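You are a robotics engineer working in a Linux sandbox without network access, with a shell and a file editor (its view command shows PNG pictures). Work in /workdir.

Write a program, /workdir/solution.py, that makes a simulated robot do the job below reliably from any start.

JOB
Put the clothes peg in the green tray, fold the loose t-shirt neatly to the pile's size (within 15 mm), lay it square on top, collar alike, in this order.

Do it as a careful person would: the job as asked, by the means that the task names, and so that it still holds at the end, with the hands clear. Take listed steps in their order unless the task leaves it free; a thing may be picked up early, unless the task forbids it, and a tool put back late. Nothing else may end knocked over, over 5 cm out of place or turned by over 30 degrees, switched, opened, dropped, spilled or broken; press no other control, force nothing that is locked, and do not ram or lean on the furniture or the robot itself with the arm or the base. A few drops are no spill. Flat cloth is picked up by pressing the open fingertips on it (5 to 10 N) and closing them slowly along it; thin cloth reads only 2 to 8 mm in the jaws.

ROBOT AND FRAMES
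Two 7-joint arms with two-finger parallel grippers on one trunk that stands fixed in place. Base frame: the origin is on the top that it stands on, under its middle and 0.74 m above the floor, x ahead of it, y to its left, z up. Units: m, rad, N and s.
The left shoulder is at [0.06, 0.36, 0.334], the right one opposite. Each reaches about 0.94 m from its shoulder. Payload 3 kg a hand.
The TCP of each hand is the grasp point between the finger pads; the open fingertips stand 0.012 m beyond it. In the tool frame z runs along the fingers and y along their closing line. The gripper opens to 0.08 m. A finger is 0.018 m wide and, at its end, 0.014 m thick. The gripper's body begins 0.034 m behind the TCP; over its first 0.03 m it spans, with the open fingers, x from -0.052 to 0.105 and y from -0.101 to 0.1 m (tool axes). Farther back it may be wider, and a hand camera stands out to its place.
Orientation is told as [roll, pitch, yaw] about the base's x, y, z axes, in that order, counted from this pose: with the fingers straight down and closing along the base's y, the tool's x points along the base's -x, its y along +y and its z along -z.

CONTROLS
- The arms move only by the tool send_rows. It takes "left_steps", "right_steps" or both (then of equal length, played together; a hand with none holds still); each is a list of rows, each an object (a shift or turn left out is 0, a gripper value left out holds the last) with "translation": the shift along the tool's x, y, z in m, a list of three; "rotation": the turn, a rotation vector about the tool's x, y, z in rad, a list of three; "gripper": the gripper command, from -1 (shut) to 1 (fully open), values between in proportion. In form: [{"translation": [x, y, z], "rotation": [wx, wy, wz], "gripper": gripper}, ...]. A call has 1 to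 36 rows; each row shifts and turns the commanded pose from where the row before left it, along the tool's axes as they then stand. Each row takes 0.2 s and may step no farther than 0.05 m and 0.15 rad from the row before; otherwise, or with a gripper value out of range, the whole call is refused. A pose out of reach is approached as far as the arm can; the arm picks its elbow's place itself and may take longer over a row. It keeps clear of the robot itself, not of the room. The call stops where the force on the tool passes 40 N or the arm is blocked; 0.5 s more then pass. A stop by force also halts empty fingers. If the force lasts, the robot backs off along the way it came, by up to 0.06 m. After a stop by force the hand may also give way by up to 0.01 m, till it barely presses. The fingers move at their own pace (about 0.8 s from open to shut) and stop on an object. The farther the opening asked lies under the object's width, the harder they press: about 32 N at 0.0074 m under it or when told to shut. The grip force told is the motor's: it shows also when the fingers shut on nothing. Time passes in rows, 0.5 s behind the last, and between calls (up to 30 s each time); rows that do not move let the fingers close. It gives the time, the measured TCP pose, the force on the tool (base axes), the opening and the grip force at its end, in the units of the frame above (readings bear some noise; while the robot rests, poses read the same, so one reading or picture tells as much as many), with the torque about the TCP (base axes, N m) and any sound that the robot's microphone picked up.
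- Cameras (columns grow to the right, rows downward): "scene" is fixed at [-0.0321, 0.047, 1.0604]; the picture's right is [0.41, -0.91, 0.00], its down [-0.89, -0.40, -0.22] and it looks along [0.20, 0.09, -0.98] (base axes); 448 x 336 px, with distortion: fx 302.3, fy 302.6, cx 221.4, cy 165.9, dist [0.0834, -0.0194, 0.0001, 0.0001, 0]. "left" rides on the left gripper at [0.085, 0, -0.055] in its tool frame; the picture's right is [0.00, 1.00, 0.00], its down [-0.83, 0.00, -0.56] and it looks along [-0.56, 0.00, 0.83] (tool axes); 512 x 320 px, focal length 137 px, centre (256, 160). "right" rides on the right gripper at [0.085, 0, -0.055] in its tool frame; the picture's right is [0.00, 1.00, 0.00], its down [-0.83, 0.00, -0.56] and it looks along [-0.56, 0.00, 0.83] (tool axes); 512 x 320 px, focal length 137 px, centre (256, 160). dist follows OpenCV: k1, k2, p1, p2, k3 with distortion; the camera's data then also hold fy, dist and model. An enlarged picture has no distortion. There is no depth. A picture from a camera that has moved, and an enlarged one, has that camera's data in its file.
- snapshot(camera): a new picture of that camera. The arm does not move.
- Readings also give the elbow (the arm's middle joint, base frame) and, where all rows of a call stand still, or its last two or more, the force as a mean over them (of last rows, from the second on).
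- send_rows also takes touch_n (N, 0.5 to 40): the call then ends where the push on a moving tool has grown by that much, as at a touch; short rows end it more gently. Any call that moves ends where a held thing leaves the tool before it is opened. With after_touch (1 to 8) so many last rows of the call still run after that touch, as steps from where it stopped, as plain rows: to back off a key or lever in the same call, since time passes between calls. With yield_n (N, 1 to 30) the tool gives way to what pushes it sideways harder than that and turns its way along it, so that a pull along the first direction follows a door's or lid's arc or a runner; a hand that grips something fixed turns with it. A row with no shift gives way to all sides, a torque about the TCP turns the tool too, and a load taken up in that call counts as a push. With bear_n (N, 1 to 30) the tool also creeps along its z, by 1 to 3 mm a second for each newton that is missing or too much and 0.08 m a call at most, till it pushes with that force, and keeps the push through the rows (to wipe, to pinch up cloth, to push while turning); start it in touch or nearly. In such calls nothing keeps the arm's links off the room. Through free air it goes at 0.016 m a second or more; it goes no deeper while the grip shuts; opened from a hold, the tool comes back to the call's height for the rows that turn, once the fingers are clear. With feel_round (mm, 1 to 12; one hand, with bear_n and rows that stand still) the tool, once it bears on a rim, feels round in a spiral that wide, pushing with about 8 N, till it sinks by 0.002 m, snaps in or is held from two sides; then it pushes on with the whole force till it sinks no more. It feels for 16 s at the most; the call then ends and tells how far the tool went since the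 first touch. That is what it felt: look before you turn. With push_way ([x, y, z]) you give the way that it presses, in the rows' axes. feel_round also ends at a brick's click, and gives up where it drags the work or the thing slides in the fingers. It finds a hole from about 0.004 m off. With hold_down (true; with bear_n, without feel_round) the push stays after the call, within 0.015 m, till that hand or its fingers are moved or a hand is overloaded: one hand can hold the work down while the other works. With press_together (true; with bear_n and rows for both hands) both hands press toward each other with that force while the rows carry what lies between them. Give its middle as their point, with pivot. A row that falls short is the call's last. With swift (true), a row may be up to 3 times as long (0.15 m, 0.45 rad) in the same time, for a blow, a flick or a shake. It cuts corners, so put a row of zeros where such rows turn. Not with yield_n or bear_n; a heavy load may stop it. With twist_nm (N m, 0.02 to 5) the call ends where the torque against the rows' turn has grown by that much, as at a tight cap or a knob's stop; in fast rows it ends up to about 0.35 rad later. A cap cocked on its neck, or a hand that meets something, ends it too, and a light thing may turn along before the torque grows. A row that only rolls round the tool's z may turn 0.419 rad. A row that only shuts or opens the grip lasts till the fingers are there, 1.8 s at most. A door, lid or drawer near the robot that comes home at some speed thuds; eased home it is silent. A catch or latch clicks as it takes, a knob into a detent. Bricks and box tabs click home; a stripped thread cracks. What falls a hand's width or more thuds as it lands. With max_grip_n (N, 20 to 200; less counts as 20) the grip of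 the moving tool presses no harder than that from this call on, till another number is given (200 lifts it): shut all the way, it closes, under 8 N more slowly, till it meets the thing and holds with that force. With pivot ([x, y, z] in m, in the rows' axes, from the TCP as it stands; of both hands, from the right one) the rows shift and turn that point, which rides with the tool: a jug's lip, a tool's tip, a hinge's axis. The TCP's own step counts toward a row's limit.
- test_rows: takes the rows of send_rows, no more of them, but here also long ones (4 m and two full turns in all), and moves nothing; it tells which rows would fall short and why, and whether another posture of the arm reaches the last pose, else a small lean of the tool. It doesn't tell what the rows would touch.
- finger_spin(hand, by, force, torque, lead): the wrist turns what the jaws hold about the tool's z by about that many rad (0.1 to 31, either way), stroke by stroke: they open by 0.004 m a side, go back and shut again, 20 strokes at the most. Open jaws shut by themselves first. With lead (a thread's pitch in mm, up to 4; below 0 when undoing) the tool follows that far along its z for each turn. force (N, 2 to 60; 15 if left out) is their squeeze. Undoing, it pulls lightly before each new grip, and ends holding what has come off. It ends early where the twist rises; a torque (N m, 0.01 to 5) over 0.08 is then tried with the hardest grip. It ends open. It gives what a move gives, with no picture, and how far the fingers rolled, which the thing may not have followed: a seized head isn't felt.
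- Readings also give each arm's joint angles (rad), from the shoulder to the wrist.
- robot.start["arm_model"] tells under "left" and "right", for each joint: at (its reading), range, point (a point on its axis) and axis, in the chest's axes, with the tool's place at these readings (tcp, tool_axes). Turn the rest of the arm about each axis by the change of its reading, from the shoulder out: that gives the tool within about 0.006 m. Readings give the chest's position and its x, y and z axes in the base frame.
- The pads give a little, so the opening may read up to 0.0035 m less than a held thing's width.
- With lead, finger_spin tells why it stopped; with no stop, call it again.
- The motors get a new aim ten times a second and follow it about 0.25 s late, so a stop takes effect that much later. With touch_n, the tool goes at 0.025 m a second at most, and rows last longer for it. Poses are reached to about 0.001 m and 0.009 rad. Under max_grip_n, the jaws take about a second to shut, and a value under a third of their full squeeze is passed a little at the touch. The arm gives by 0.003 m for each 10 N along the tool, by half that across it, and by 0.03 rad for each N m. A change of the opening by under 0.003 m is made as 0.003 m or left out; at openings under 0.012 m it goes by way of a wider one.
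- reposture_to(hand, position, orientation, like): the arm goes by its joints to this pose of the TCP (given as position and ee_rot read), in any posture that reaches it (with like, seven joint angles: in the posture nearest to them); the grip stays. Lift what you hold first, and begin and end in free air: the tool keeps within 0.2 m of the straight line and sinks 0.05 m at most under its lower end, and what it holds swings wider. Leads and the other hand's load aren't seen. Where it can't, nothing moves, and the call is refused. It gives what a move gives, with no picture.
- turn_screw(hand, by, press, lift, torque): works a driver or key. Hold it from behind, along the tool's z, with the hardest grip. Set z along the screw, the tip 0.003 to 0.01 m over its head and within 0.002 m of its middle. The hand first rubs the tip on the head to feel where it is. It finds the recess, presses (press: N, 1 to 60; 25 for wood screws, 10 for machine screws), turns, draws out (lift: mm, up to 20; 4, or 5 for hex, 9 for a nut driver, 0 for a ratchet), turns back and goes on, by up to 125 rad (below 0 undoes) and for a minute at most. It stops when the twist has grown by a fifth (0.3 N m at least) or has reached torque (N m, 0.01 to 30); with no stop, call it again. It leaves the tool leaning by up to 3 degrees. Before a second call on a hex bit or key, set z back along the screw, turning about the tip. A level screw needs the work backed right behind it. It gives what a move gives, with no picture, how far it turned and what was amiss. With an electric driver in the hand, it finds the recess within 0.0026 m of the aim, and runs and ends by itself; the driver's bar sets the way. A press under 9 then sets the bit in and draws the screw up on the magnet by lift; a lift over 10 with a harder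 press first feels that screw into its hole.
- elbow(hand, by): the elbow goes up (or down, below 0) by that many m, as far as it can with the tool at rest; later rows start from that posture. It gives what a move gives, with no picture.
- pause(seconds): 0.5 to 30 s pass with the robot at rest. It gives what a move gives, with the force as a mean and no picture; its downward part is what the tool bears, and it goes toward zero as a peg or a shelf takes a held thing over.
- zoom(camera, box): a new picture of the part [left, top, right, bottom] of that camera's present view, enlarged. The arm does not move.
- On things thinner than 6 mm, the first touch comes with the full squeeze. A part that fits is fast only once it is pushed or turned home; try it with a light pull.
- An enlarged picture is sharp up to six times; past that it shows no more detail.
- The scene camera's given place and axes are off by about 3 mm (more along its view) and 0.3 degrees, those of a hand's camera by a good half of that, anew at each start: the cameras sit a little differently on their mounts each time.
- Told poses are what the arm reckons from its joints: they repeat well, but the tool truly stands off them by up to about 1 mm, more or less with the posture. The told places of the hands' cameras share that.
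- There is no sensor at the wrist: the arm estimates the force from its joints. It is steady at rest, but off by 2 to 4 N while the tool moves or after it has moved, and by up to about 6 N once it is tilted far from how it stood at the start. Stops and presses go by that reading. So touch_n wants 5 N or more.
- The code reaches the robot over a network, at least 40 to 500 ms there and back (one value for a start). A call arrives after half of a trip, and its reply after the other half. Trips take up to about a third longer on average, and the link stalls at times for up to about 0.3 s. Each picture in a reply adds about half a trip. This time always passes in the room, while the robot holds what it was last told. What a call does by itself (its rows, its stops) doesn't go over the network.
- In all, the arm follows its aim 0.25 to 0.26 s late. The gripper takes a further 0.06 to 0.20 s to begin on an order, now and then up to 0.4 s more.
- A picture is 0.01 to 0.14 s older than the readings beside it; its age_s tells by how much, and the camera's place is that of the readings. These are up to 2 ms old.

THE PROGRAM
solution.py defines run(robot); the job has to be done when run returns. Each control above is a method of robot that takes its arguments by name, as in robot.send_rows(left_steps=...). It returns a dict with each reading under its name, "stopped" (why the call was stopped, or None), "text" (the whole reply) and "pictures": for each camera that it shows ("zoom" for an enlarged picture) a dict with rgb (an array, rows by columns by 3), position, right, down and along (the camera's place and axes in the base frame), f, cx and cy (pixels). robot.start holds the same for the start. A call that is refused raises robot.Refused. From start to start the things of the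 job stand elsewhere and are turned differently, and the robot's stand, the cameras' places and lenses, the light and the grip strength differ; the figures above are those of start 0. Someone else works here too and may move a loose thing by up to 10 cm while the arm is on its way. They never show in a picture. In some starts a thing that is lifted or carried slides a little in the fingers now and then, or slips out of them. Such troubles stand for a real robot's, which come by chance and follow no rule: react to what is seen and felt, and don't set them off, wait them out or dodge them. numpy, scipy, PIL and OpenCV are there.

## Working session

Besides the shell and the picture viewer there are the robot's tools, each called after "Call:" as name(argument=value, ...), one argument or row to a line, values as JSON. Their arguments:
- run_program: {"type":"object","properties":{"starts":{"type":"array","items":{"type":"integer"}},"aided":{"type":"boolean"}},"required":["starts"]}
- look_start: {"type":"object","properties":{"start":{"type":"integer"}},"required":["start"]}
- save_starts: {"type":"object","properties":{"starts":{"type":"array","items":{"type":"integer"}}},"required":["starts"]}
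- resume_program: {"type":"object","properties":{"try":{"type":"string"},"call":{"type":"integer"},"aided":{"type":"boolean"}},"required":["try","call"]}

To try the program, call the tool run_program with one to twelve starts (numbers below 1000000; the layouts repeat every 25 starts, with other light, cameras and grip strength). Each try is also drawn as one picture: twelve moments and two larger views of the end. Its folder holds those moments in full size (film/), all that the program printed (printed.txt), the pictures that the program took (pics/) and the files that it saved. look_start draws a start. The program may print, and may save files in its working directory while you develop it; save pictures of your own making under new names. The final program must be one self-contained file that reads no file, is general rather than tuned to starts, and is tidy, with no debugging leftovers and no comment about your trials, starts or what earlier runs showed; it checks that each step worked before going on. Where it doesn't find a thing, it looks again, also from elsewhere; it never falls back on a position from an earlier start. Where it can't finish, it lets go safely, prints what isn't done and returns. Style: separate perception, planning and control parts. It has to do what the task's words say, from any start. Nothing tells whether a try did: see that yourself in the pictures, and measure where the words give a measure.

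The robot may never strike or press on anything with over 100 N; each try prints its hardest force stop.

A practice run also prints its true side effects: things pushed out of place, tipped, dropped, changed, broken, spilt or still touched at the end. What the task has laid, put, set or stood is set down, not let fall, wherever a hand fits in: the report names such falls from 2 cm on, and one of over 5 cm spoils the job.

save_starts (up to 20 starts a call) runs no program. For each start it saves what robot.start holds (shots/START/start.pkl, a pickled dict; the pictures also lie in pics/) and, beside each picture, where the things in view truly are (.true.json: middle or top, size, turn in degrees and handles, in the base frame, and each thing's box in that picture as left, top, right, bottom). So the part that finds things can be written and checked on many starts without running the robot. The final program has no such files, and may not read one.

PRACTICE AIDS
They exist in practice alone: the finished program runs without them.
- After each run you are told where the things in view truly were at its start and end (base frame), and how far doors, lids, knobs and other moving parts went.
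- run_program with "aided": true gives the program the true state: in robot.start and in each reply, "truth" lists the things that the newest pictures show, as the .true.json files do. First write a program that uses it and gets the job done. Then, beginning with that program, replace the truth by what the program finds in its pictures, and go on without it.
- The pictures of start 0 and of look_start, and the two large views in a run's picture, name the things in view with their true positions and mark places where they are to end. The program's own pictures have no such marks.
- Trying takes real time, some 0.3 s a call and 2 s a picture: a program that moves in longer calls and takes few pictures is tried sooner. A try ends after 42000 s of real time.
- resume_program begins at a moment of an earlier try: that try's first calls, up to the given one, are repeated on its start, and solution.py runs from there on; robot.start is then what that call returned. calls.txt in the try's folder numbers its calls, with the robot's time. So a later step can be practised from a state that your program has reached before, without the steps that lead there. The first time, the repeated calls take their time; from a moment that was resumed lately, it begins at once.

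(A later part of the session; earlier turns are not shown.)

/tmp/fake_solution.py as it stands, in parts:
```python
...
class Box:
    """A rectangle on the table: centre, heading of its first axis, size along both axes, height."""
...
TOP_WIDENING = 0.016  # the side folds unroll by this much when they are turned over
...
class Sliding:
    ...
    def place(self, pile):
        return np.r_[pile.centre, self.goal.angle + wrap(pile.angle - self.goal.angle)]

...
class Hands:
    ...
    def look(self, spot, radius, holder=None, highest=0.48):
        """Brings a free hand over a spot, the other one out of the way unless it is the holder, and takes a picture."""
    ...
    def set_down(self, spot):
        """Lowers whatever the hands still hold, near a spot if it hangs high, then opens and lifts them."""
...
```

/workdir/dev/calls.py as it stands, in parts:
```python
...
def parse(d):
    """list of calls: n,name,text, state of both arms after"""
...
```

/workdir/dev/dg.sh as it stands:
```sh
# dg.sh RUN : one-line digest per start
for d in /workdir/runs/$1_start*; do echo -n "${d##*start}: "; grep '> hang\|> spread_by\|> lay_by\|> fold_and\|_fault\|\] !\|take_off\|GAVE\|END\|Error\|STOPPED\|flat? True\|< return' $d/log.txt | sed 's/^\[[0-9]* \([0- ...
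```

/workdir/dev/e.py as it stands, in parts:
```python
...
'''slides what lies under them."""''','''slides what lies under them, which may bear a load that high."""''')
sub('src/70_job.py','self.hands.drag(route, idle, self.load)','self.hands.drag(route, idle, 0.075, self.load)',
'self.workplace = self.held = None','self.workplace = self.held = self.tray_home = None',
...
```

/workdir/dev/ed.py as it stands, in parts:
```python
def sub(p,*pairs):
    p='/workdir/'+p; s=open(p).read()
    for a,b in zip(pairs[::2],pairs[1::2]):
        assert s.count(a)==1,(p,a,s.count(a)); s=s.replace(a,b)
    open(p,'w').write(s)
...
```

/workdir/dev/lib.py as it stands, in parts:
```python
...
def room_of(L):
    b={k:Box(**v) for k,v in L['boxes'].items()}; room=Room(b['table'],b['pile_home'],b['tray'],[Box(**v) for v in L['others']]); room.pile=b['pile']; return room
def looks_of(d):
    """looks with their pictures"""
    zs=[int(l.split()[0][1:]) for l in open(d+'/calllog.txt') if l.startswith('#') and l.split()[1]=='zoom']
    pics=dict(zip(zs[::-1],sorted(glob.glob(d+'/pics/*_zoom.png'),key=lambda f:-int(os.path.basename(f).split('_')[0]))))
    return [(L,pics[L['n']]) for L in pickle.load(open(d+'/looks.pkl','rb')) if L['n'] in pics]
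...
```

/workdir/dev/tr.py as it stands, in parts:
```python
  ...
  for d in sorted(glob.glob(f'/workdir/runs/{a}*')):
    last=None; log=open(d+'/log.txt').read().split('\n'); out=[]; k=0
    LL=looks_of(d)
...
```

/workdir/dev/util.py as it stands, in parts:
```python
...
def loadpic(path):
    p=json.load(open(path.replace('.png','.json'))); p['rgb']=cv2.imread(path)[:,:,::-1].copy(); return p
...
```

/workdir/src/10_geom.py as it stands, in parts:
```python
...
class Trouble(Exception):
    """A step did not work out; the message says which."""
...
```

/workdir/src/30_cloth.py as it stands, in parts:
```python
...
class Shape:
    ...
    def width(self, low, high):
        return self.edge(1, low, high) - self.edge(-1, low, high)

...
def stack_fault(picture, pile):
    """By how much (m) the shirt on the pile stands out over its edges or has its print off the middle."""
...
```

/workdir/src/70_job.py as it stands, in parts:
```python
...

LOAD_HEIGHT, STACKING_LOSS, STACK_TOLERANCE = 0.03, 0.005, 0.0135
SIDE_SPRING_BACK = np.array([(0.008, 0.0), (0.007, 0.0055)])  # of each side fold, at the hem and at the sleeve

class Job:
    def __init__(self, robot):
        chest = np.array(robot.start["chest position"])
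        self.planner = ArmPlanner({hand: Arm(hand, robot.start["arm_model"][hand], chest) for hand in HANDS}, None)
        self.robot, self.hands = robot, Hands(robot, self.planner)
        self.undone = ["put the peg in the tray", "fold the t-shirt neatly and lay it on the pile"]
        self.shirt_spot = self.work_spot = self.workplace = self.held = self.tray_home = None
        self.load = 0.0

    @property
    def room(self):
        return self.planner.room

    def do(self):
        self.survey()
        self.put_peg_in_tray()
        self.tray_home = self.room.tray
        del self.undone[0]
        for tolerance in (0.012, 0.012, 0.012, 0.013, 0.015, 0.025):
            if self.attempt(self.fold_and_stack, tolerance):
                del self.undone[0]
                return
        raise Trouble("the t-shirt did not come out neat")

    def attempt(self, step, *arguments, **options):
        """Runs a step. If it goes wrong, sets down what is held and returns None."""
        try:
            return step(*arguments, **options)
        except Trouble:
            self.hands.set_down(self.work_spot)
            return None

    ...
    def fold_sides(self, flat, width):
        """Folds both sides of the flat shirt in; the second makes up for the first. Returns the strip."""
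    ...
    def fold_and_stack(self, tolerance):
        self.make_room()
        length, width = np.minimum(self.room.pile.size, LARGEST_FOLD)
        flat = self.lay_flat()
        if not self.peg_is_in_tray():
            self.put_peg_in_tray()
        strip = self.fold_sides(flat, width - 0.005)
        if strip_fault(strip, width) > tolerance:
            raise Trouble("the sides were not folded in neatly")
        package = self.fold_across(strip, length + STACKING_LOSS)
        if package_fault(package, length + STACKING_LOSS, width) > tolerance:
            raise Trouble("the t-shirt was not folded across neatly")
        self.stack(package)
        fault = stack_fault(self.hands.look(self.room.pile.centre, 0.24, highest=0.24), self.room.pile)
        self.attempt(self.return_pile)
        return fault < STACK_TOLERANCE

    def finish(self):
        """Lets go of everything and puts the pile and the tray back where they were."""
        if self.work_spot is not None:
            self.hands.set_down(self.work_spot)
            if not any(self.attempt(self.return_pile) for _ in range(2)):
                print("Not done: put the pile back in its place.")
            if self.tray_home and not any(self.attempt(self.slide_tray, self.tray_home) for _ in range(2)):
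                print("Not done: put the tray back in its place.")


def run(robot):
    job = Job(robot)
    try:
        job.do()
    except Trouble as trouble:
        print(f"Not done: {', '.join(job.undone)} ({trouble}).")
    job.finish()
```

```bash
cd /workdir; cat src/10_geom.py; sed -n '1,/^def find_tray/p' src/20_see.py; sed -n '/^def find_peg/,$p' src/20_see.py;  sed -n '1,/^def lies_flat/p' src/30_cloth.py
```

```text
import collections
import contextlib
import copy
import functools
import heapq
import itertools
import math

import cv2
import numpy as np
from scipy import ndimage, optimize
from scipy.spatial.transform import Rotation

cv2.setNumThreads(1)

HANDS = ("left", "right")
OTHER = {"left": "right", "right": "left"}
SHOULDER = {"left": np.array([0.06, 0.36]), "right": np.array([0.06, -0.36])}
FINGERS_DOWN = np.diag([-1.0, 1.0, -1.0])
FULL_OPENING, TIP_LENGTH = 0.08, 0.012


class Trouble(Exception):
    """A step did not work out; the message says which."""


class NoRoom(Trouble):
    """A step could not be planned; nothing was touched."""


# ================================================================ geometry

def unit(v):
    v = np.asarray(v, float)
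    return v / np.maximum(np.linalg.norm(v, axis=-1, keepdims=True), 1e-9)


def heading(v):
    v = np.asarray(v)
    return np.arctan2(v[..., 1], v[..., 0])


def direction(angle):
    return np.stack([np.cos(angle), np.sin(angle)], -1)


def left_of(v):
    return np.asarray(v)[..., ::-1] * [-1, 1]


def wrap(angle, period=2 * math.pi):
    return (angle + period / 2) % period - period / 2


def dist(a, b):
    return np.linalg.norm(np.asarray(a, float) - b, axis=-1)


def turn_2d(angle):
    c, s = math.cos(angle), math.sin(angle)
    return np.array([[c, -s], [s, c]])


def pose(xy, z, yaw, pitch=0.0, roll=0.0):
    """A hand's pose: x, y, z of the TCP when upright; roll, pitch and yaw about the fingertips."""
    return np.array([xy[0], xy[1], z, roll, pitch, yaw], float)


def poses_of(points, z, yaws, pitch=0.0, roll=0.0):
    return np.stack(np.broadcast_arrays(points[..., 0], points[..., 1], z, roll, pitch, yaws), -1)


def raised(hand_pose, z):
    return np.r_[hand_pose[:2], z, hand_pose[3:]]


def tool_axes(angles):
    angles = np.asarray(angles, float)
    turns = Rotation.from_euler("xyz", angles.reshape(-1, 3)).as_matrix()
    return turns.reshape(angles.shape + (3,)) @ FINGERS_DOWN


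def lean_shift(axes):
    """What has to be added to the TCP of a hand with these axes to get the place in its pose."""
    return TIP_LENGTH * (axes[..., 2] + [0, 0, 1])


class Box:
    """A rectangle on the table: centre, heading of its first axis, size along both axes, height."""

    def __init__(self, centre, angle, size, height=0.0):
        self.centre, self.angle = np.array(centre, float), float(angle)
        self.size, self.height = np.array(size, float), height

    def local(self, points):
        return (np.asarray(points) - self.centre) @ turn_2d(self.angle)

    def world(self, points):
        return np.asarray(points) @ turn_2d(self.angle).T + self.centre

    def corners(self):
        return self.world(np.array([[1, 1], [-1, 1], [-1, -1], [1, -1]]) * self.size / 2)

    def gap(self, points):
        """Distance from the outline, below 0 inside."""
        over = np.abs(self.local(points)) - self.size / 2
        return np.linalg.norm(np.maximum(over, 0), axis=-1) + np.minimum(over.max(-1), 0)


# ================================================================ perception: pictures

CLOTH_WARMTH = 0.25
WORK_AREA = Box((0.25, 0.0), 0.0, (0.5, 0.7))


def project(picture, points):
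    """Columns and rows at which points show in a picture, and whether they do."""
    ray = points - np.asarray(picture["position"])
    depth = np.maximum(ray @ picture["along"], 1e-6)
    x, y = ray @ picture["right"] / depth, ray @ picture["down"] / depth
    valid = np.ones(x.shape, bool)
    if picture.get("dist") is not None:
        k1, k2, p1, p2, k3 = picture["dist"]
        r2 = x * x + y * y
        valid, radial = r2 < 2, 1 + r2 * (k1 + r2 * (k2 + r2 * k3))
        x, y = x * radial + 2 * p1 * x * y + p2 * (r2 + 2 * x * x), y * radial + p1 * (r2 + 2 * y * y) + 2 * p2 * x * y
    column, row = picture["cx"] + picture["f"] * x, picture["cy"] + picture.get("fy", picture["f"]) * y
    rows, columns = picture["rgb"].shape[:2]
    valid &= (column > 1) & (column < columns - 2) & (row > 1) & (row < rows - 2)
    return np.where(valid, column, -9).astype("f4"), np.where(valid, row, -9).astype("f4"), valid


def window(picture, spot, radius):
    """The part of a picture that shows a round area of the table, as left, top, right and bottom; or None."""
    rim = spot + radius * direction(np.linspace(0, 2 * math.pi, 60))[:, None] * np.linspace(0, 1, 12)[:, None]
    columns, rows, valid = project(picture, np.insert(rim, 2, 0.0, axis=-1))
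    if valid.sum() < 100:
        return None
    return [int(columns[valid].min()), int(rows[valid].min()), int(columns[valid].max()) + 1, int(rows[valid].max()) + 1]


def disc(radius):
    return cv2.getStructuringElement(cv2.MORPH_ELLIPSE, (2 * round(radius) + 1,) * 2)


class TopView:
    """A picture redrawn as seen from straight above, true to scale at one height, with the table's colour as white."""

    def __init__(self, picture, area, z=0.0, step=0.002):
        self.area, self.step = area, step
        self.local = np.stack(np.meshgrid(*[np.arange(-s / 2, s / 2, step) for s in area.size], indexing="ij"), -1)
        self.points = area.world(self.local)
        columns, rows, self.seen = project(picture, np.insert(self.points, 2, z, axis=-1))
        rgb = cv2.remap(np.asarray(picture["rgb"], "f4"), columns, rows, cv2.INTER_LINEAR) + 4
        pale = self.seen & (rgb.min(-1) > 0.55 * rgb.max(-1)) & (rgb.max(-1) > 70)
        near = pale & (WORK_AREA.gap(self.points) < 0.1)
        sample = near if near.sum() > 200 else pale
        self.tint = rgb / (np.median(rgb[sample], 0) if sample.any() else 180)
        red, green, blue = np.moveaxis(self.tint, -1, 0)
        self.brightness = self.tint.mean(-1)
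        self.warmth = np.where(self.seen, (red - blue) / (red + blue), 0)
        self.greenness = np.where(self.seen, (green - np.maximum(red, blue)) / (green + red), 0)

    def opened(self, mask, radius):
        return cv2.morphologyEx(mask.astype("u1"), cv2.MORPH_OPEN, disc(radius / self.step)) > 0

    def closed(self, mask, radius):
        return cv2.morphologyEx(mask.astype("u1"), cv2.MORPH_CLOSE, disc(radius / self.step)) > 0

    def grown(self, mask, radius):
        return cv2.dilate(mask.astype("u1"), disc(radius / self.step)) > 0

    def blobs(self, mask, least_area):
        """The connected parts of a mask with their holes filled, the largest first."""
        labels, count = ndimage.label(ndimage.binary_fill_holes(mask))
        areas = np.bincount(labels.ravel(), minlength=count + 1) * self.step ** 2
        return [labels == i for i in np.argsort(-areas) if i and areas[i] >= least_area]

    def outline(self, mask):
        contours = cv2.findContours(mask.astype("u1"), cv2.RETR_EXTERNAL, cv2.CHAIN_APPROX_NONE)[0]
        columns, rows = max(contours, key=len)[:, 0].T
        return self.points[rows, columns]


def box_around(points, angle=None, height=0.0):
    """The smallest box round points, with the long side first unless the heading of its first axis is given."""
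    if angle is None:
        _, size, degrees = cv2.minAreaRect(np.asarray(points, "f4"))
        angle = math.radians(degrees + (90 if size[1] > size[0] else 0))
    local = points @ turn_2d(angle)
    low, high = local.min(0), local.max(0)
    return Box(turn_2d(angle) @ (low + high) / 2, angle, high - low, height)


def long_axis(points):
    return float(heading(np.linalg.eigh(np.cov(points.T))[1][:, 1]))


# ================================================================ perception: the table and the things on it

PEG_SIZE, PEG_HEIGHT, TRAY_HEIGHT, PILE_HEIGHT, UNKNOWN_HEIGHT = (0.074, 0.011), 0.017, 0.028, 0.042, 0.15


class Survey:
    """Many pictures laid over each other on the plane of the table."""

    def __init__(self, pictures):
        self.views = [TopView(picture, Box((0.3, 0.0), 0.0, (1.9, 2.3)), 0.0, 0.005) for picture in pictures]
        self.grid, self.points = self.views[0], self.views[0].points
        for view, picture in zip(self.views, pictures):
            view.seen &= dist(view.points, picture["position"][:2]) < 2.4 * picture["position"][2]
        self.count = sum(view.seen.astype(int) for view in self.views)

    def share(self, test):
        """For each point, the share of the pictures showing it in which it passes a test."""
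        return sum((test(view) & view.seen).astype(int) for view in self.views) / np.maximum(self.count, 1)

    def table(self):
        """The box whose sides lie on long, straight steps from bright to dark. It holds the robot's feet."""
        slope = 0
        for view in self.views:
            level = ndimage.gaussian_filter(np.log(view.brightness), 1.0)
            steps = np.stack(np.gradient(level), -1) * ~view.grown(~view.seen, 0.025)[..., None]
            slope = slope + steps / np.maximum(np.linalg.norm(steps, axis=-1, keepdims=True), 0.03)
        slope = slope / np.sqrt(np.maximum(self.count, 1))[..., None]
        strong = np.linalg.norm(slope, axis=-1) > 0.3
        points, slope, feet = self.points[strong], slope[strong], np.array([POST_FOOT, *SHOULDER.values()])

        def edge(angle, keep=True, beyond=0.04):
            out = direction(angle)
            inwards = np.clip(-slope @ out, 0, None) * (np.abs(slope @ left_of(out)) < 0.4 * np.abs(slope @ out)) * keep
            votes, at = np.histogram(points @ out, np.arange((feet @ out).max() + beyond, 1.6, 0.002), weights=inwards)
            votes = ndimage.gaussian_filter1d(votes, 2.0)
            return votes.max(), at[votes.argmax()] + 0.001

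        angles, within = np.radians(np.arange(0, 90, 0.5)), [True] * 4
        for _ in range(3):
            around = lambda angle: [edge(angle + i * math.pi / 2, within[i - 1] & within[i - 3]) for i in range(4)]
            angle = max(angles, key=lambda angle: sum(votes for votes, _ in around(angle)))
            reach = np.array([at for _, at in around(angle)])
            within = [points @ direction(angle + i * math.pi / 2) < reach[i] for i in range(4)]
            angles = angle + np.radians(np.linspace(-0.6, 0.6, 9))
        return Box(turn_2d(angle) @ (reach[:2] - reach[2:]) / 2, angle, reach[:2] + reach[2:])

    def tray_spot(self, table):
        green = (self.share(lambda view: view.greenness > 0.1) > 0.5) & (table.gap(self.points) < 0)
        blobs = self.grid.blobs(self.grid.opened(green, 0.02), 0.004)
        return self.points[blobs[0]].mean(0) if blobs else None

    def cloth_spots(self, table):
        """The middles of the two broadest patches of cloth."""
        cloth = (self.share(lambda view: view.warmth > CLOTH_WARMTH) >= 0.5) & (table.gap(self.points) < 0.02)
        depth = ndimage.distance_transform_edt(ndimage.binary_fill_holes(cloth)) * self.grid.step
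        spots = []
        while len(spots) < 2 and depth.max() > 0.04:
            spots.append(self.points[np.unravel_index(depth.argmax(), depth.shape)])
            depth[dist(self.points, spots[-1]) < 0.15] = 0
        return spots

    def other_things(self, table, known):
        """Boxes round whatever else stands on the table, told by marks that show there from every side."""
        free = table.gap(self.points) < -0.015
        for box in known:
            free &= box.gap(self.points) > 0.035
        for foot in (POST_FOOT, *SHOULDER.values()):
            free &= dist(self.points, foot) > 0.17

        def marked(view):
            detail = np.abs(view.tint - ndimage.gaussian_filter(view.tint, (2, 2, 0))).max(-1)
            return view.closed((detail > 0.1) & free, 0.035)

        things = self.grid.opened((self.share(marked) > 0.7) & (self.count > 1), 0.02)
        blobs = [self.grid.grown(blob, 0.01) for blob in self.grid.blobs(things, 0.004)]
        return [box_around(self.points[blob], table.angle, UNKNOWN_HEIGHT) for blob in blobs]


def around(spot, size, angle=0.0):
    return Box(spot, angle, (size, size))


def nearest_blob(view, blobs, spot):
    return min(blobs, key=lambda blob: dist(view.points[blob].mean(0), spot), default=None)


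def find_tray(picture, spot):
def find_peg(picture, area, allowed, z=0.0):
    """The peg as a tan bar in an area, among the points allowed; None if there is no such bar."""
    view = TopView(picture, area, z + 0.8 * PEG_HEIGHT)
    cloth = view.grown(sum(view.blobs(view.warmth > CLOTH_WARMTH + 0.13, 0.002), ~view.seen), 0.006)
    tan = np.clip(view.warmth, 0, 0.25) * (view.brightness > 0.3) * (view.greenness < 0.03)
    free, offsets = (~cloth).astype("f4"), np.stack(np.mgrid[-25:26, -25:26], -1) * view.step
    mean = lambda kernel: (cv2.filter2D(tan.astype("f4") * free, -1, kernel.astype("f4"))
                           / np.maximum(cv2.filter2D(free, -1, kernel.astype("f4")), 0.6 * kernel.sum()))
    angles, scores = np.radians(np.arange(0, 180, 7.5)), []
    for angle in angles:
        along, across = np.moveaxis(offsets @ turn_2d(angle), -1, 0)
        inside = [mean((np.abs(across) < 0.004) & (np.abs(along - at) < 0.015)) for at in (-0.015, 0.015)]
        beside = [mean((np.abs(across - at) < 0.004) & (np.abs(along) < 0.03)) for at in (-0.017, 0.017)]
        scores.append(np.minimum(*inside) - np.maximum(*beside))
    scores = np.array(scores) * (view.seen & ~cloth & allowed(view.points))
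    turn, *at = np.unravel_index(scores.argmax(), scores.shape)
    if scores.max() < 0.11:
        return None
    rough = Box(view.points[tuple(at)], area.angle + angles[turn], (PEG_SIZE[0] + 0.03, PEG_SIZE[1] + 0.012))
    points = view.points[(rough.gap(view.points) < 0) & ~cloth & (tan > tan[tuple(at)] - 0.5 * scores.max())]
    return Box(points.mean(0), long_axis(points), PEG_SIZE, PEG_HEIGHT) if len(points) > 40 else None


# ================================================================ perception: the loose shirt

BODY_WIDTH, SHIRT_LENGTH, UNFURLED_AREA, LARGEST_FOLD = 0.318, 0.43, 0.087, (0.231, 0.189)
COLLAR_TIPS = 0.004  # they stand out by this much
TOP_WIDENING = 0.016  # the side folds unroll by this much when they are turned over
Corner = collections.namedtuple("Corner", "point inward angle")


def hidden_by(box, view, picture, z):
    """The part of a top view at height z that a box covers in the picture."""
    eye = np.asarray(picture["position"])
    corners = np.vstack([eye[:2] + (box.corners() - eye[:2]) * (eye[2] - z) / (eye[2] - h) for h in (0, box.height)])
    cells = (view.area.local(corners) + view.area.size / 2) / view.step
    mask = np.zeros(view.seen.shape, "u1")
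    return cv2.fillConvexPoly(mask, cv2.convexHull(cells[:, ::-1].round().astype("i4")), 1) > 0


def find_cloth(picture, spot, room, z=0.004):
    """The largest patch of cloth on the table that is not the pile, or None."""
    view = TopView(picture, around(spot, 0.96), z)
    hidden = view.grown(hidden_by(room.pile, view, picture, z) | hidden_by(room.tray, view, picture, z), 0.008)
    plain = (view.warmth > CLOTH_WARMTH) & ~hidden & (room.table.gap(view.points) < 0.012)
    blobs = view.blobs(view.opened(view.closed(plain, 0.004), 0.003), 0.004)
    return Cloth(view, blobs[0], plain) if blobs else None


class Cloth:
    """The outline of a patch of cloth, running anticlockwise, and what can be told from it."""

    def __init__(self, view, mask, plain):
        self.area, self.step = view.area, view.step
        self.outline = ndimage.gaussian_filter1d(view.outline(mask), 1.0, axis=0, mode="wrap")
        self.centre, self.size = view.points[mask].mean(0), mask.sum() * view.step ** 2
        if (left_of(self.outline - self.centre) * np.roll(self.outline - self.centre, -1, 0)).sum() < 0:
            self.outline = self.outline[::-1]
        self.whole = not (view.grown(mask, 0.006) & ~view.seen).any()
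        self.shows_print = (view.opened(mask & ~plain, 0.004).sum() * view.step ** 2) > 3e-4
        self.depths = (ndimage.distance_transform_edt(mask) - ndimage.distance_transform_edt(~mask)).astype("f4") * view.step

    def depth(self, points):
        """How far points lie inside the outline; below 0 outside."""
        cells = (self.area.local(points) + self.area.size / 2) / self.step
        return ndimage.map_coordinates(self.depths, cells.reshape(-1, 2).T, order=1, mode="nearest").reshape(cells.shape[:-1])

    def farthest(self, way):
        return self.outline[np.argmax(self.outline @ way)]

    def corners(self, widest=2.45):
        span = round(0.03 / self.step)
        before, after = (np.roll(self.outline, shift, 0) - self.outline for shift in (span, -span))
        angles = (heading(before) - heading(after)) % (2 * math.pi)
        sharpest = (angles == ndimage.minimum_filter1d(angles, span + 1, mode="wrap")) & (angles < widest)
        return [Corner(self.outline[i], direction(heading(after[i]) + angles[i] / 2), angles[i]) for i in np.flatnonzero(sharpest)]

    def hem(self):
        """The two corners between which a straight edge of the body's width runs, with square sides; or None."""
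        found = []
        for a, b in itertools.permutations([corner.point for corner in self.corners()], 2):
            side = np.linspace(0.02, 0.17, 10)[:, None] * unit(left_of(b - a))
            misfit = np.abs(self.depth(np.vstack([np.linspace(a, b, 20), a + side, b + side]))).mean()
            if 0.8 < dist(a, b) / BODY_WIDTH < 1.1 and misfit < 0.014 and self.size > UNFURLED_AREA:
                found.append((misfit, a, b))
        return min(found, key=lambda option: option[0])[1:] if found else None


class Shape:
    """An outline measured along an axis that runs from the hem toward the collar; across is to its left."""

    def __init__(self, outline, origin, angle):
        self.outline, self.frame = outline, Box(origin, angle, (0, 0))
        self.along, self.across = self.frame.local(outline).T

    def at(self, along, across):
        return self.frame.world([along, across])

    def edge(self, side, low, high):
        """Where one long edge lies across the axis, at even steps between two places along it."""
        near = np.abs(self.along - np.linspace(low, high, 9)[:, None]) < 0.004
        return side * np.where(near, side * self.across, 0).max(1)

    def middle(self, low, high):
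        return (self.edge(1, low, high) + self.edge(-1, low, high)) / 2

    def width(self, low, high):
        return self.edge(1, low, high) - self.edge(-1, low, high)

    def end(self, side, low, high):
        """Where one end lies along the axis, at even steps between two places across it."""
        near = np.abs(self.across - np.linspace(low, high, 9)[:, None]) < 0.004
        return side * np.where(near, side * self.along, -1).max(1)

    def neck(self, side=1):
        """The middle between the two tips of the collar at one end, along and across."""
        tips = [np.argmax(np.where(np.abs(self.across - 0.055 * sign) < 0.04,
                                   side * self.along + 0.2 * sign * self.across, -1)) for sign in (1, -1)]
        return self.along[tips].mean(), self.across[tips].mean()

    def centred(self, low, high):
        """The same cloth, measured along the middle between its long edges and from its near end on."""
        slope, offset = np.polyfit(np.linspace(low, high, 9), self.middle(low, high), 1)
        turned = Shape(self.outline, self.at(0, offset), self.frame.angle + math.atan(slope))
        return Shape(self.outline, turned.at(np.median(turned.end(-1, -0.07, 0.07)), 0), turned.frame.angle)


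def spread_shape(cloth, hem):
    shape = Shape(cloth.outline, (hem[0] + hem[1]) / 2, heading(hem[1] - hem[0]) + math.pi / 2).centred(0.03, 0.21)
    along, across = shape.neck()
    return Shape(cloth.outline, shape.frame.centre, shape.frame.angle + np.clip(across / max(along, 0.2), -0.05, 0.05))


def lies_flat(shape, tolerance):
```

```bash
cd /workdir; sed -n '/by_side.append/,$p' src/50_plan.py; sleep 500; grep -v '^$' /tmp/all.txt | tail -n +10
```

```text
            by_side.append([np.minimum(places.least, moved(home, s).gap(cover).min(1) - 0.012).max() for s in spots])
        scores.append(np.max(by_side, 0))
    effort = 0.02 * dist(spots, home.centre) + 0.004 * (dist(spots, room.pile.centre) > 0)
    return moved(home, spots[np.argmax(np.minimum(scores, 0.03).T @ [1, 0.5] - effort)])


def stacking_place(package, pile):
    """The pile in line before the fold of the folded shirt."""
    return moved(pile, package.at(-0.04 - pile.size[0] / 2, 0), package.frame.angle)


class Sliding:
    """Finds a way of few strokes by which one hand at a time slides the pile to a goal, past the other things."""

    def __init__(self, planner, goal, tolerance, cloth=np.empty((0, 2))):
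        self.planner, self.room, self.goal, self.cloth = planner, planner.room, goal, cloth
        self.tolerance = np.array(tolerance)[[0, 0, 1]]
        ends, random = np.array([self.place(goal), self.place(self.room.pile)]), np.random.default_rng(0)
        places = ends[0] + random.random((3000, 1)) ** 1.5 * (ends[1] - ends[0]) + random.normal(0, (0.08, 0.08, 0.35), (3000, 3))
        misses = np.array([m for m in itertools.product((0, -0.4, 0.4, -0.8, 0.8), repeat=3) if math.hypot(*m[:2]) < 0.85])
        free = places[pile_gap(self.room, places[:, :2], places[:, 2], cloth) > 0][:450]
        self.places = np.vstack([ends[0] + misses * self.tolerance, free])
        self.at_end = np.r_[misses ** 2 @ [3, 3, 2], np.full(len(free), np.inf)]
        self.costs = np.array([self.stroke_costs(start) for start in self.places])

    def place(self, pile):
        return np.r_[pile.centre, self.goal.angle + wrap(pile.angle - self.goal.angle)]

    def miss(self):
        """How far the pile is from the goal, as a share of what is allowed."""
        off = (self.place(self.room.pile) - self.place(self.goal)) / self.tolerance
        return max(dist(off[:2], 0), abs(off[2]))

    def stroke_costs(self, start):
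        """The effort and risk of a stroke from one place to each of the others."""
        costs, possible = np.full(len(self.places), np.inf), self.possible(start, self.places)
        ends = self.places[possible]
        gaps = pile_gap(self.room, *arc_places(start, ends, 7), self.cloth)
        gap = gaps[:, 1:].min(1) - np.minimum(gaps[:, 0], 0)
        poses = self.hand_poses(start, ends)
        wrists = poses[..., :2] + 0.2 * poses[..., 4:5] * direction(poses[..., 5])
        ease = np.max([np.minimum(self.room.ease(hand, wrists), dist(wrists, SHOULDER[hand]) - self.NEAREST).min(1)
                       for hand in HANDS], 0)
        risk = 80 * np.maximum(0.02 - np.minimum(gap, ease + 0.01), 0) + self.risk(start, ends)
        costs[possible] = np.where((gap > -0.005) & (ease > -0.03), 1 + 3 * dist(ends[:, :2], start[:2]) + risk, np.inf)
        return costs

    def moves_in_reach(self, start, end):
        return (move for move in self.moves(start, end) if self.planner.standing_spare(move.paths).min() > -0.003)

    def way(self, first_costs):
        """The places on the best way from the pile to the goal, by their numbers."""
        to_go = self.at_end
        for _ in range(7):
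            to_go = np.minimum(self.at_end, (self.costs + to_go).min(1))
        if np.isinf(first_costs + to_go).all():
            raise NoRoom("there is no way for the pile")
        stops = [np.argmin(first_costs + to_go)]
        while to_go[stops[-1]] < self.at_end[stops[-1]]:
            stops.append(np.argmin(self.costs[stops[-1]] + to_go))
        return stops

    def next_stroke(self):
        """Where the next stroke takes the pile, the hand's route and the idle arm's posture."""
        pile, start = self.room.pile, self.place(self.room.pile)
        first_costs = self.stroke_costs(start)
        self.room.pile = Box(pile.centre, pile.angle, pile.size)
        try:
            for _ in range(300):
                stops = self.way(first_costs)
                end = self.places[stops[0]]
                hard = [leg for leg in zip(stops, stops[1:]) if not any(self.moves_in_reach(*self.places[list(leg)]))]
                if hard:
                    self.costs[tuple(zip(*hard))] = np.inf
                    continue
                with contextlib.suppress(NoRoom):
                    return moved(pile, end[:2], end[2]), *self.planner.choose(self.moves_in_reach(start, end), most=4)[1:]
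                first_costs[stops[0]] = np.inf
        finally:
            self.room.pile = pile
        raise NoRoom("there is no way for the pile")


class Dragging(Sliding):
    """Strokes with the open fingertips on top of the bare pile. They creep on it, so they go farther than it does."""

    NEAREST = 0.2

    def possible(self, start, ends):
        return (dist(ends[..., :2], start[:2]) < 0.2) & (np.abs(ends[..., 2] - start[2]) < 0.8)

    def risk(self, start, ends):
        return 0.5 * (ends[..., 2] - start[2]) ** 2

    def hand_poses(self, start, ends):
        centres, angles = arc_places(start, ends, 4)
        shift = centres[..., -1:, :] - start[:2]
        touch = centres + np.linspace(-0.1, 0.02, 4)[:, None] * shift + np.linspace(0, 0.003, 4)[:, None] * unit(shift)
        return poses_of(touch, PILE_HEIGHT + 0.008, 1.3 * (angles - angles.mean(-1, keepdims=True)))

    def moves(self, start, end):
        path = self.hand_poses(start, end)
        middle = path[:, :2].mean(0)
        hands = sorted(HANDS, key=lambda hand: abs(dist(middle, SHOULDER[hand]) - 0.5))
        return [Move({hand: path + [0, 0, 0, 0, lean, heading(middle - SHOULDER[hand])]}, [RIGID] * 4, twist=0.5,
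                     either_way=False) for lean in (0.0, 0.3, 0.5, 0.7) for hand in hands]


class Pushing(Sliding):
    """Strokes with the open fingers against a side of the pile; the hand leans back to clear what lies on it."""

    NEAREST = 0.275

    def pushed_side(self, start, ends):
        """The side that is pushed: its heading from the pile's, its depth, half its width, and how far to the left of its
        middle the push has to act. Then how near the stroke comes to what friction allows, 1 being the most."""
        shift, turn = ends[..., :2] - start[:2], ends[..., 2] - start[2]
        own = wrap(heading(shift) - start[2] - turn / 2)
        quarter = np.round(own / (math.pi / 2)).astype(int)
        depth, half = self.room.pile.size[[quarter % 2, 1 - quarter % 2]] / 2
        slant, curve = own - quarter * math.pi / 2, turn / np.maximum(dist(shift, 0), 1e-6)
        offset = -depth * (0.7 * np.tan(slant) + 0.9 * depth * curve)
        strain = np.abs([slant / MOST_SLANT, curve / MOST_CURVE, offset / (half - 0.04)]).max(0)
        return quarter * math.pi / 2, depth, half, offset, strain

    def possible(self, start, ends):
        strain = self.pushed_side(start, ends)[-1]
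        return (dist(ends[:, :2], start[:2]) < 0.3) & (np.abs(ends[:, 2] - start[2]) < 1.0) & (strain < 1)

    def risk(self, start, ends):
        finger_gap = self.room.fixed_gap(self.hand_poses(start, ends)[..., :2]).min(-1)
        shortness = np.maximum(1 - dist(ends[:, :2], start[:2]) / 0.09, 0)
        return 2.5 * self.pushed_side(start, ends)[-1] ** 4 + 1.5 * shortness + np.where(finger_gap > 0.055, 0, np.inf)

    def hand_poses(self, start, ends):
        side, depth, half, offset, _ = (np.asarray(value)[..., None] for value in self.pushed_side(start, ends))
        centres, angles = arc_places(start, ends, 5)
        steps, back = [0, 0, 1, 2, 3, 4, 4], depth + FINGER_REACH + np.array([0.04, 0, 0, 0, 0, 0, 0.025])
        way, offset = direction(angles[..., steps] + side), np.clip(offset, 0.065 - half, half - 0.065)
        touch = centres[..., steps, :] - back[..., None] * way + offset[..., None] * left_of(way)
        return poses_of(touch, 0.0205, angles[..., steps] + side + math.pi, PUSH_LEAN)

    def moves(self, start, end):
        return [Move({hand: self.hand_poses(start, end)}, [(0.0, 0.05, 0.0)] * 7, twist=0.0, either_way=False)
                for hand in sorted(HANDS, key=lambda hand: dist(SHOULDER[hand], end[:2]))]
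9 calls 268 cpu 120 pile off 0.015 2 tray 0.062 shirt [0.001 0.001] [0.236 0.178] peg True 
10 calls 244 cpu 183 pile off 0.022 4 tray 0.008 shirt [0.001 0.002] [0.237 0.178] peg True 
11 calls 247 cpu 106 pile off 0.007 11 tray 0.042 shirt [ 0.002 -0.001] [0.237 0.178] peg True 
12 calls 238 cpu 78 pile off 0.015 3 tray 0.022 shirt [ 0. -0.] [0.237 0.178] peg True 
13 calls 248 cpu 78 pile off 0.000 0 tray 0.051 shirt [0.001 0.001] [0.237 0.177] peg True 
14 calls 233 cpu 79 pile off 0.009 3 tray 0.077 shirt [0.001 0.001] [0.237 0.178] peg True 
15 calls 272 cpu 74 pile off 0.013 8 tray 0.002 shirt [0.002 0.   ] [0.238 0.177] peg True 
16 calls 250 cpu 77 pile off 0.007 8 tray 0.069 shirt [ 0.001 -0.   ] [0.237 0.18 ] peg True 
17 calls 259 cpu 121 pile off 0.016 2 tray 0.088 shirt [ 0.001 -0.   ] [0.237 0.177] peg True 
```

```bash
cd /workdir/dev; export OMP_NUM_THREADS=1; cat > t1.py <<'E'
from lib import *
import re
for d in sorted(glob.glob('/workdir/runs/06[47]_start*')):
    log=open(d+'/log.txt').read()
    if 'END' not in log: continue
    zs=[int(l.split()[0][1:]) for l in open(d+'/calllog.txt') if l.startswith('#') and l.split()[1]=='zoom']
    pics=dict(zip(zs[::-1],sorted(glob.glob(d+'/pics/*_zoom.png'),key=lambda f:-int(os.path.basename(f).split('_')[0]))))
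    tail=log[log.rindex('< stack_fault'):]; size=room_of(looks_of(d)[-1][0]).pile.size
    out=[]
    for m in re.finditer(r'\[(\d+) \d+m\] < see_pile Box\(\[(.*?)\],(-?\d+),\[(.*?)\]',tail):
        pile=Box([float(x) for x in m[2].split()],math.radians(int(m[3])),size,0.042)
        out.append('%d'%round(1000*stack_fault(loadpic(pics[int(m[1])]),pile)))
    print(d[-3:],tail.split()[2],*out,'|',re.findall(r'shear (\[.*?\] -?\d+)',tail)[-1:])
E
python t1.py; grep -v '^$' /tmp/all.txt | tail -n +19
```

```text
301 0.010 8 8 8 7 | ['[-5.  8.] 4']
302 0.009 8 8 8 7 | ['[-9.  3.] 4']
305 0.009 9 7 9 9 9 9 9 | ['[-13.   3.] 3']
307 0.008 11 10 10 11 10 10 | ['[-7.  8.] 2']
309 0.010 7 7 7 9 | ['[-12.   1.] 3']
310 0.003 5 4 4 2 2 3 | ['[-8. 11.] 3']
311 0.014 16 16 15 16 | ['[-8. 12.] 2']
317 0.014 12 10 10 10 8 10 10 10 10 10 10 10 | ['[-15.  -4.] 3']
318 0.015 15 15 15 15 15 15 15 15 15 15 | ['[-6. -2.] 3']
323 0.011 9 7 9 8 7 | ['[5. 3.] 5']
403 0.008 4 4 4 2 2 | ['[-9. 12.] 2']
404 0.007 6 4 7 7 7 7 7 7 | ['[-4.  8.] 5']
406 0.007 8 7 7 | ['[-11.  -1.] 2']
408 0.007 7 5 5 | ['[-10.   3.] 3']
413 0.011 8 8 8 | ['[-7.  7.] 2']
414 0.012 9 9 8 | ['[-9.  5.] 2']
415 0.012 12 12 12 12 12 12 12 | ['[-9.  2.] 3']
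421 0.009 6 7 7 7 7 7 7 | ['[-7.  4.] 3']
```

```bash
cd /workdir/dev; cat > e1.py <<'E'
from ed import *
sub('src/70_job.py',
'''LOAD_HEIGHT, STACKING_LOSS, STACK_TOLERANCE = 0.03, 0.005, 0.0135
''','''LOAD_HEIGHT, STACKING_LOSS = 0.03, 0.005
FOLD_TOLERANCES = (0.012, 0.012, 0.012, 0.013, 0.014, 0.015, 0.016, 0.025)  # one for each time that the shirt may be folded
STACK_TOLERANCE, SHIFT_TOLERANCE = 0.0135, 0.003
''',
'''        self.load = 0.0

''','''        self.load, self.width_allowance = 0.0, 0.0065

''',
'''        for tolerance in (0.012, 0.012, 0.012, 0.013, 0.015, 0.025):''','''        for tolerance in FOLD_TOLERANCES:''',
'''        except Trouble:
            self.hands.set_down(self.work_spot)
''','''        except Trouble as trouble:
            print(f"Setback after {self.hands.reading['time_s']:.0f} s: {trouble}.")
            self.hands.set_down(self.work_spot)
''',
'''        strip = self.fold_sides(flat, width - 0.005)
''','''        strip = self.fold_sides(flat, width - self.width_allowance)
        self.width_allowance += np.clip(strip.width(0.1, 0.38).mean() + TOP_WIDENING - width, -0.01, 0.01) / 2
''',
'''        fault = stack_fault(self.hands.look(self.room.pile.centre, 0.24, highest=0.24), self.room.pile)
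        self.attempt(self.return_pile)
        return fault < STACK_TOLERANCE
''','''        fault = stack_fault(self.hands.look(self.room.pile.centre, 0.24, highest=0.24), self.room.pile)
        self.attempt(self.return_pile)
        fault_at_home = stack_fault(self.hands.look(self.room.pile.centre, 0.22), self.room.pile)
        if max(fault, fault_at_home - SHIFT_TOLERANCE) > STACK_TOLERANCE:
            raise Trouble("the t-shirt does not lie square on the pile")
        return True
''',
'''                print("Not done: put the tray back in its place.")
''','''                print("Not done: put the tray back in its place.")
            if self.tray_home and not self.attempt(self.peg_is_in_tray):
                print("Not done: the peg no longer shows in the tray.")
''')
sub('src/10_geom.py','import collections\n','''"""Puts the clothes peg in the tray, folds the loose t-shirt to the size of the pile and lays it on top.

The shirt is hung up and spread out till it lies flat and face down; then its sides are folded in and its collar end
over. The pile is slid up to the folded shirt, which is drawn onto it, and is pushed back to where it stood.
Every step is measured in pictures from the hand cameras, and a shirt that is not neat is folded anew.

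Parts: geometry, perception, planning, control, and the job that strings them together.
"""
import collections
''')
E
python e1.py; cd ..; cat src/[1-7]0_*.py > /tmp/final.py; python -m pyflakes /tmp/final.py 2>&1 | head; python - <<'E'
import ast,re,collections
s=open('/tmp/final.py').read(); t=ast.parse(s)
words=collections.Counter(n.id for n in ast.walk(t) if isinstance(n,ast.Name) and isinstance(n.ctx,ast.Load))+collections.Counter(n.attr for n in ast.walk(t) if isinstance(n,ast.Attribute) and isinstance(n.ctx,ast.Load))
for n in ast.walk(t):
    if isinstance(n,(ast.FunctionDef,ast.ClassDef)) and not words[n.name] and not n.name.startswith('__'): print('unused def',n.name)
    if isinstance(n,ast.Name) and isinstance(n.ctx,ast.Store) and not words[n.id] and n.id!='_': print('unused',n.id,n.lineno)
    if isinstance(n,ast.Attribute) and isinstance(n.ctx,ast.Store) and not words[n.attr]: print('unused attr',n.attr)
    if isinstance(n,ast.alias) and not words[n.asname or n.name]: print('import',n.name)
    if isinstance(n,ast.FunctionDef):
        used={m.id for m in ast.walk(n) if isinstance(m,ast.Name) and isinstance(m.ctx,ast.Load)}
        for a in n.args.args:
            if a.arg not in used and a.arg!='self': print('arg',n.name,a.arg)
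        for m in ast.walk(n):
            if isinstance(m,ast.Name) and isinstance(m.ctx,ast.Store) and m.id not in used and m.id!='_': print('local',n.name,m.id)
print(collections.Counter(min(len(l)//5*5,140) for l in s.split('\n') if len(l)>120))
E
grep -v '^$' /tmp/all.txt | tail -n +19
```

```text
python3.13: No module named pyflakes
unused def run
import optimize
unused def force
Counter({120: 30, 125: 14, 130: 4})
```

```bash
cd /workdir; pgrep -fa fake.py | head -3; grep -v '^$' /tmp/all.txt | tail -n 4; awk 'length>120{print FILENAME":"FNR":"$0}' src/[1-7]0_*.py | sed 's/^src\/\(..\)[^:]*:/\1:/'
```

```text
15463 xargs -P2 -I{} sh -c timeout 270 python fake.py {}  2>&1 | tr '\n' ' ' | cut -c1-230; echo
15718 sh -c timeout 270 python fake.py 18  2>&1 | tr '\n' ' ' | cut -c1-230; echo
15719 timeout 270 python fake.py 18
14 calls 233 cpu 79 pile off 0.009 3 tray 0.077 shirt [0.001 0.001] [0.237 0.178] peg True 
15 calls 272 cpu 74 pile off 0.013 8 tray 0.002 shirt [0.002 0.   ] [0.238 0.177] peg True 
16 calls 250 cpu 77 pile off 0.007 8 tray 0.069 shirt [ 0.001 -0.   ] [0.237 0.18 ] peg True 
17 calls 259 cpu 121 pile off 0.016 2 tray 0.088 shirt [ 0.001 -0.   ] [0.237 0.177] peg True 
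20:32:    return [int(columns[valid].min()), int(rows[valid].min()), int(columns[valid].max()) + 1, int(rows[valid].max()) + 1]
30:40:        self.depths = (ndimage.distance_transform_edt(mask) - ndimage.distance_transform_edt(~mask)).astype("f4") * view.step
30:45:        return ndimage.map_coordinates(self.depths, cells.reshape(-1, 2).T, order=1, mode="nearest").reshape(cells.shape[:-1])
30:55:        return [Corner(self.outline[i], direction(heading(after[i]) + angles[i] / 2), angles[i]) for i in np.flatnonzero(sharpest)]
30:119:            and min(shoulders) > BODY_WIDTH / 2 - tolerance and shape.width(0.03, 0.2).mean() > BODY_WIDTH - 0.8 * tolerance)
30:156:    a, b = (min((corner.point for corner in cloth.corners(2.7)), key=functools.partial(dist, point)) for point in points)
30:164:    return [max(cloth.corners(2.7), key=lambda corner: shape.frame.local(corner.point) @ [0.45, side]) for side in (1, -1)]
30:171:    return min(corners, key=lambda corner: corner.angle * 0.02 + corner.point @ drawn, default=Corner(tip, drawn, math.pi))
40:92:        links = points[..., joint, :] + self.sense * (inward * axes[..., joint, :] - back * axes[..., np.minimum(joint + 1, 4), :])
40:156:            spare.append(np.maximum(thing.gap(underside[..., :2]) - 0.02, 4 * (underside[..., 2] - thing.height - 0.004)))
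40:158:                spare.append(np.hypot(np.maximum(thing.gap(flat), 0), np.maximum(z - thing.height, 0)) - BALL_RADII - 0.02)
40:206:            guess = (likely_lean(hand, paths) - paths[hand][:, 3:5]) / np.maximum(slack[:-1, :2], 1e-3) * (slack[:-1, :2] > 0)
40:237:                best = max(best, self.route({}, {hand: path[part] for hand, path in paths.items()}, slack[part], move.twist)[1])
40:288:        options = np.array(list(itertools.product(np.linspace(-1.5, 1.5, 7), (0.0, 0.06, 0.12), (0.0, 0.06, 0.12, 0.2, -0.06))))
40:305:        paths = np.array([[start, first, pose(start[:2] + shift, height, start[5] + turn, lean * start[4], lean * start[3])]
40:328:        """The postures through which each arm may go: where it is, where it has to end, and ways round the other arm."""
50:7:SPREAD_EDGE = np.array([(-0.01, 0.16), (0.08, 0.16), (0.16, 0.17), (0.25, 0.21), (0.33, 0.24), (0.36, 0.15), (0.38, 0.05)])
50:56:        gaps = [dist(points, base) - BASE_RADIUS for base in SHOULDER.values()] + [dist(points, POST_FOOT) - POST_RADIUS]
50:62:        return np.min([reach - 0.2, 0.8 - reach, dist(points, SHOULDER[OTHER[hand]]) - 0.2, dist(points, POST_FOOT) - 0.125,
50:63:                       self.wall_gap(points) - 0.11, points[..., 0] - 0.04, *[t.gap(points) - 0.08 for t in self.others]], 0)
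50:95:        self.origin, self.angle, self.least, self.total = (a[chosen] for a in (self.origin, self.angle, self.least, self.total))
50:105:        self.demand(np.minimum(self.room.fixed_gap(cover) + 0.005, self.room.pile.gap(cover) if with_pile else 1).min(1))
50:131:        places.demand(np.max([np.minimum(places.pair(grip, s * 0.07), places.pair(goal, s * 0.07)) for s in (1, -1)], 0))
50:218:            paths[hand] = np.vstack([ends[0], raised(path[0], min(path[0, 2] + 0.04, ends[0, 2])), path, wiped, ends[1]])
50:340:    The fingers take in the slanting edges of the flaps. The arc is high, so that the half that stays is not drawn along.
50:353:        moves += fold_moves(arcs, -0.03 * direction(shape.frame.angle), retreat=((0.4, 0.004), (0.53, 0.04), (0.67, 0.07)))
50:385:    """Frames in which the shirt can be worked on while the pile stands where it does, each with the left hand's side."""
50:394:        options, rated = [(margin, frame, side) for side in (1, -1) for frame, margin in places(self.room, side).best(9)], []
50:451:            legs = self.hardship(hem[::grab], frame, side), min(self.hardship(*hold) for hold in self.laying_holds(*after))
50:461:        gap - 0.1 for gap in (-room.table.gap(spots), room.fixed_gap(spots), room.pile.gap(spots), 0.03 - cloth.depth(spots))]
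50:466:    """Takes the peg across and sets it down along a place; no more askew, leaning or off its middle than the room demands."""
50:474:        grip, goal = peg.centre + offset[:, None] * direction(yaw - turn), place.centre + offset[:, None] * direction(end)
50:489:    """If the tray leaves no room to fold the shirt, a place aside to which it can be slid in a straight line; else None."""
50:508:    ends = [pose(tray.centre, 0.013, tray.angle), pose(goal.centre, 0.013, tray.angle + wrap(goal.angle - tray.angle, math.pi))]
50:561:        places = ends[0] + random.random((3000, 1)) ** 1.5 * (ends[1] - ends[0]) + random.normal(0, (0.08, 0.08, 0.35), (3000, 3))
50:562:        misses = np.array([m for m in itertools.product((0, -0.4, 0.4, -0.8, 0.8), repeat=3) if math.hypot(*m[:2]) < 0.85])
50:619:                    return moved(pile, end[:2], end[2]), *self.planner.choose(self.moves_in_reach(start, end), most=4)[1:]
50:657:        """The side that is pushed: its heading from the pile's, its depth, half its width, and how far to the left of its
60:139:        self.go_to({**{other: self.planner.park(other, spot, posture[None]) for other in free if other != hand}, hand: posture})
60:160:        rows = {hand: [{"translation": [0, sweep / len(grips), 1e-4], "gripper": grip} for grip in grips] + [{"gripper": -1}]
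60:171:        care = {"touch_n": 20} if any(self.planner.room.fixed_gap(path[2, :2]) < 0.09 for path in route.values()) else {}
60:180:                self.play({hand: [raised(goal, goal[2] + 0.025)] * 2 + [goal] for hand, goal in goals.items()}, 0.013, BITE)
60:233:        """Bears down lightly with the open fingertips and slides what lies under them, which may bear a load that high."""
60:262:                self.go_to({OTHER[hand]: self.planner.park(OTHER[hand], spot, self.planner.arms[hand].easy_posture(path))})
70:6:FOLD_TOLERANCES = (0.012, 0.012, 0.012, 0.013, 0.014, 0.015, 0.016, 0.025)  # one for each time that the shirt may be folded
70:265:            grips = [pose(pile.world([0.06, across]), pile.height + PINCH_HEIGHT + 0.005, pile.angle) for across in (0.06, -0.06)]
70:272:        """Lets the shirt hang from a corner, takes its lowest point with the other hand and lays it out between them."""
70:296:        pairs = sorted(itertools.permutations(corners), key=lambda two: -self.room.pair_ease(two[0].point, two[1].point))
```

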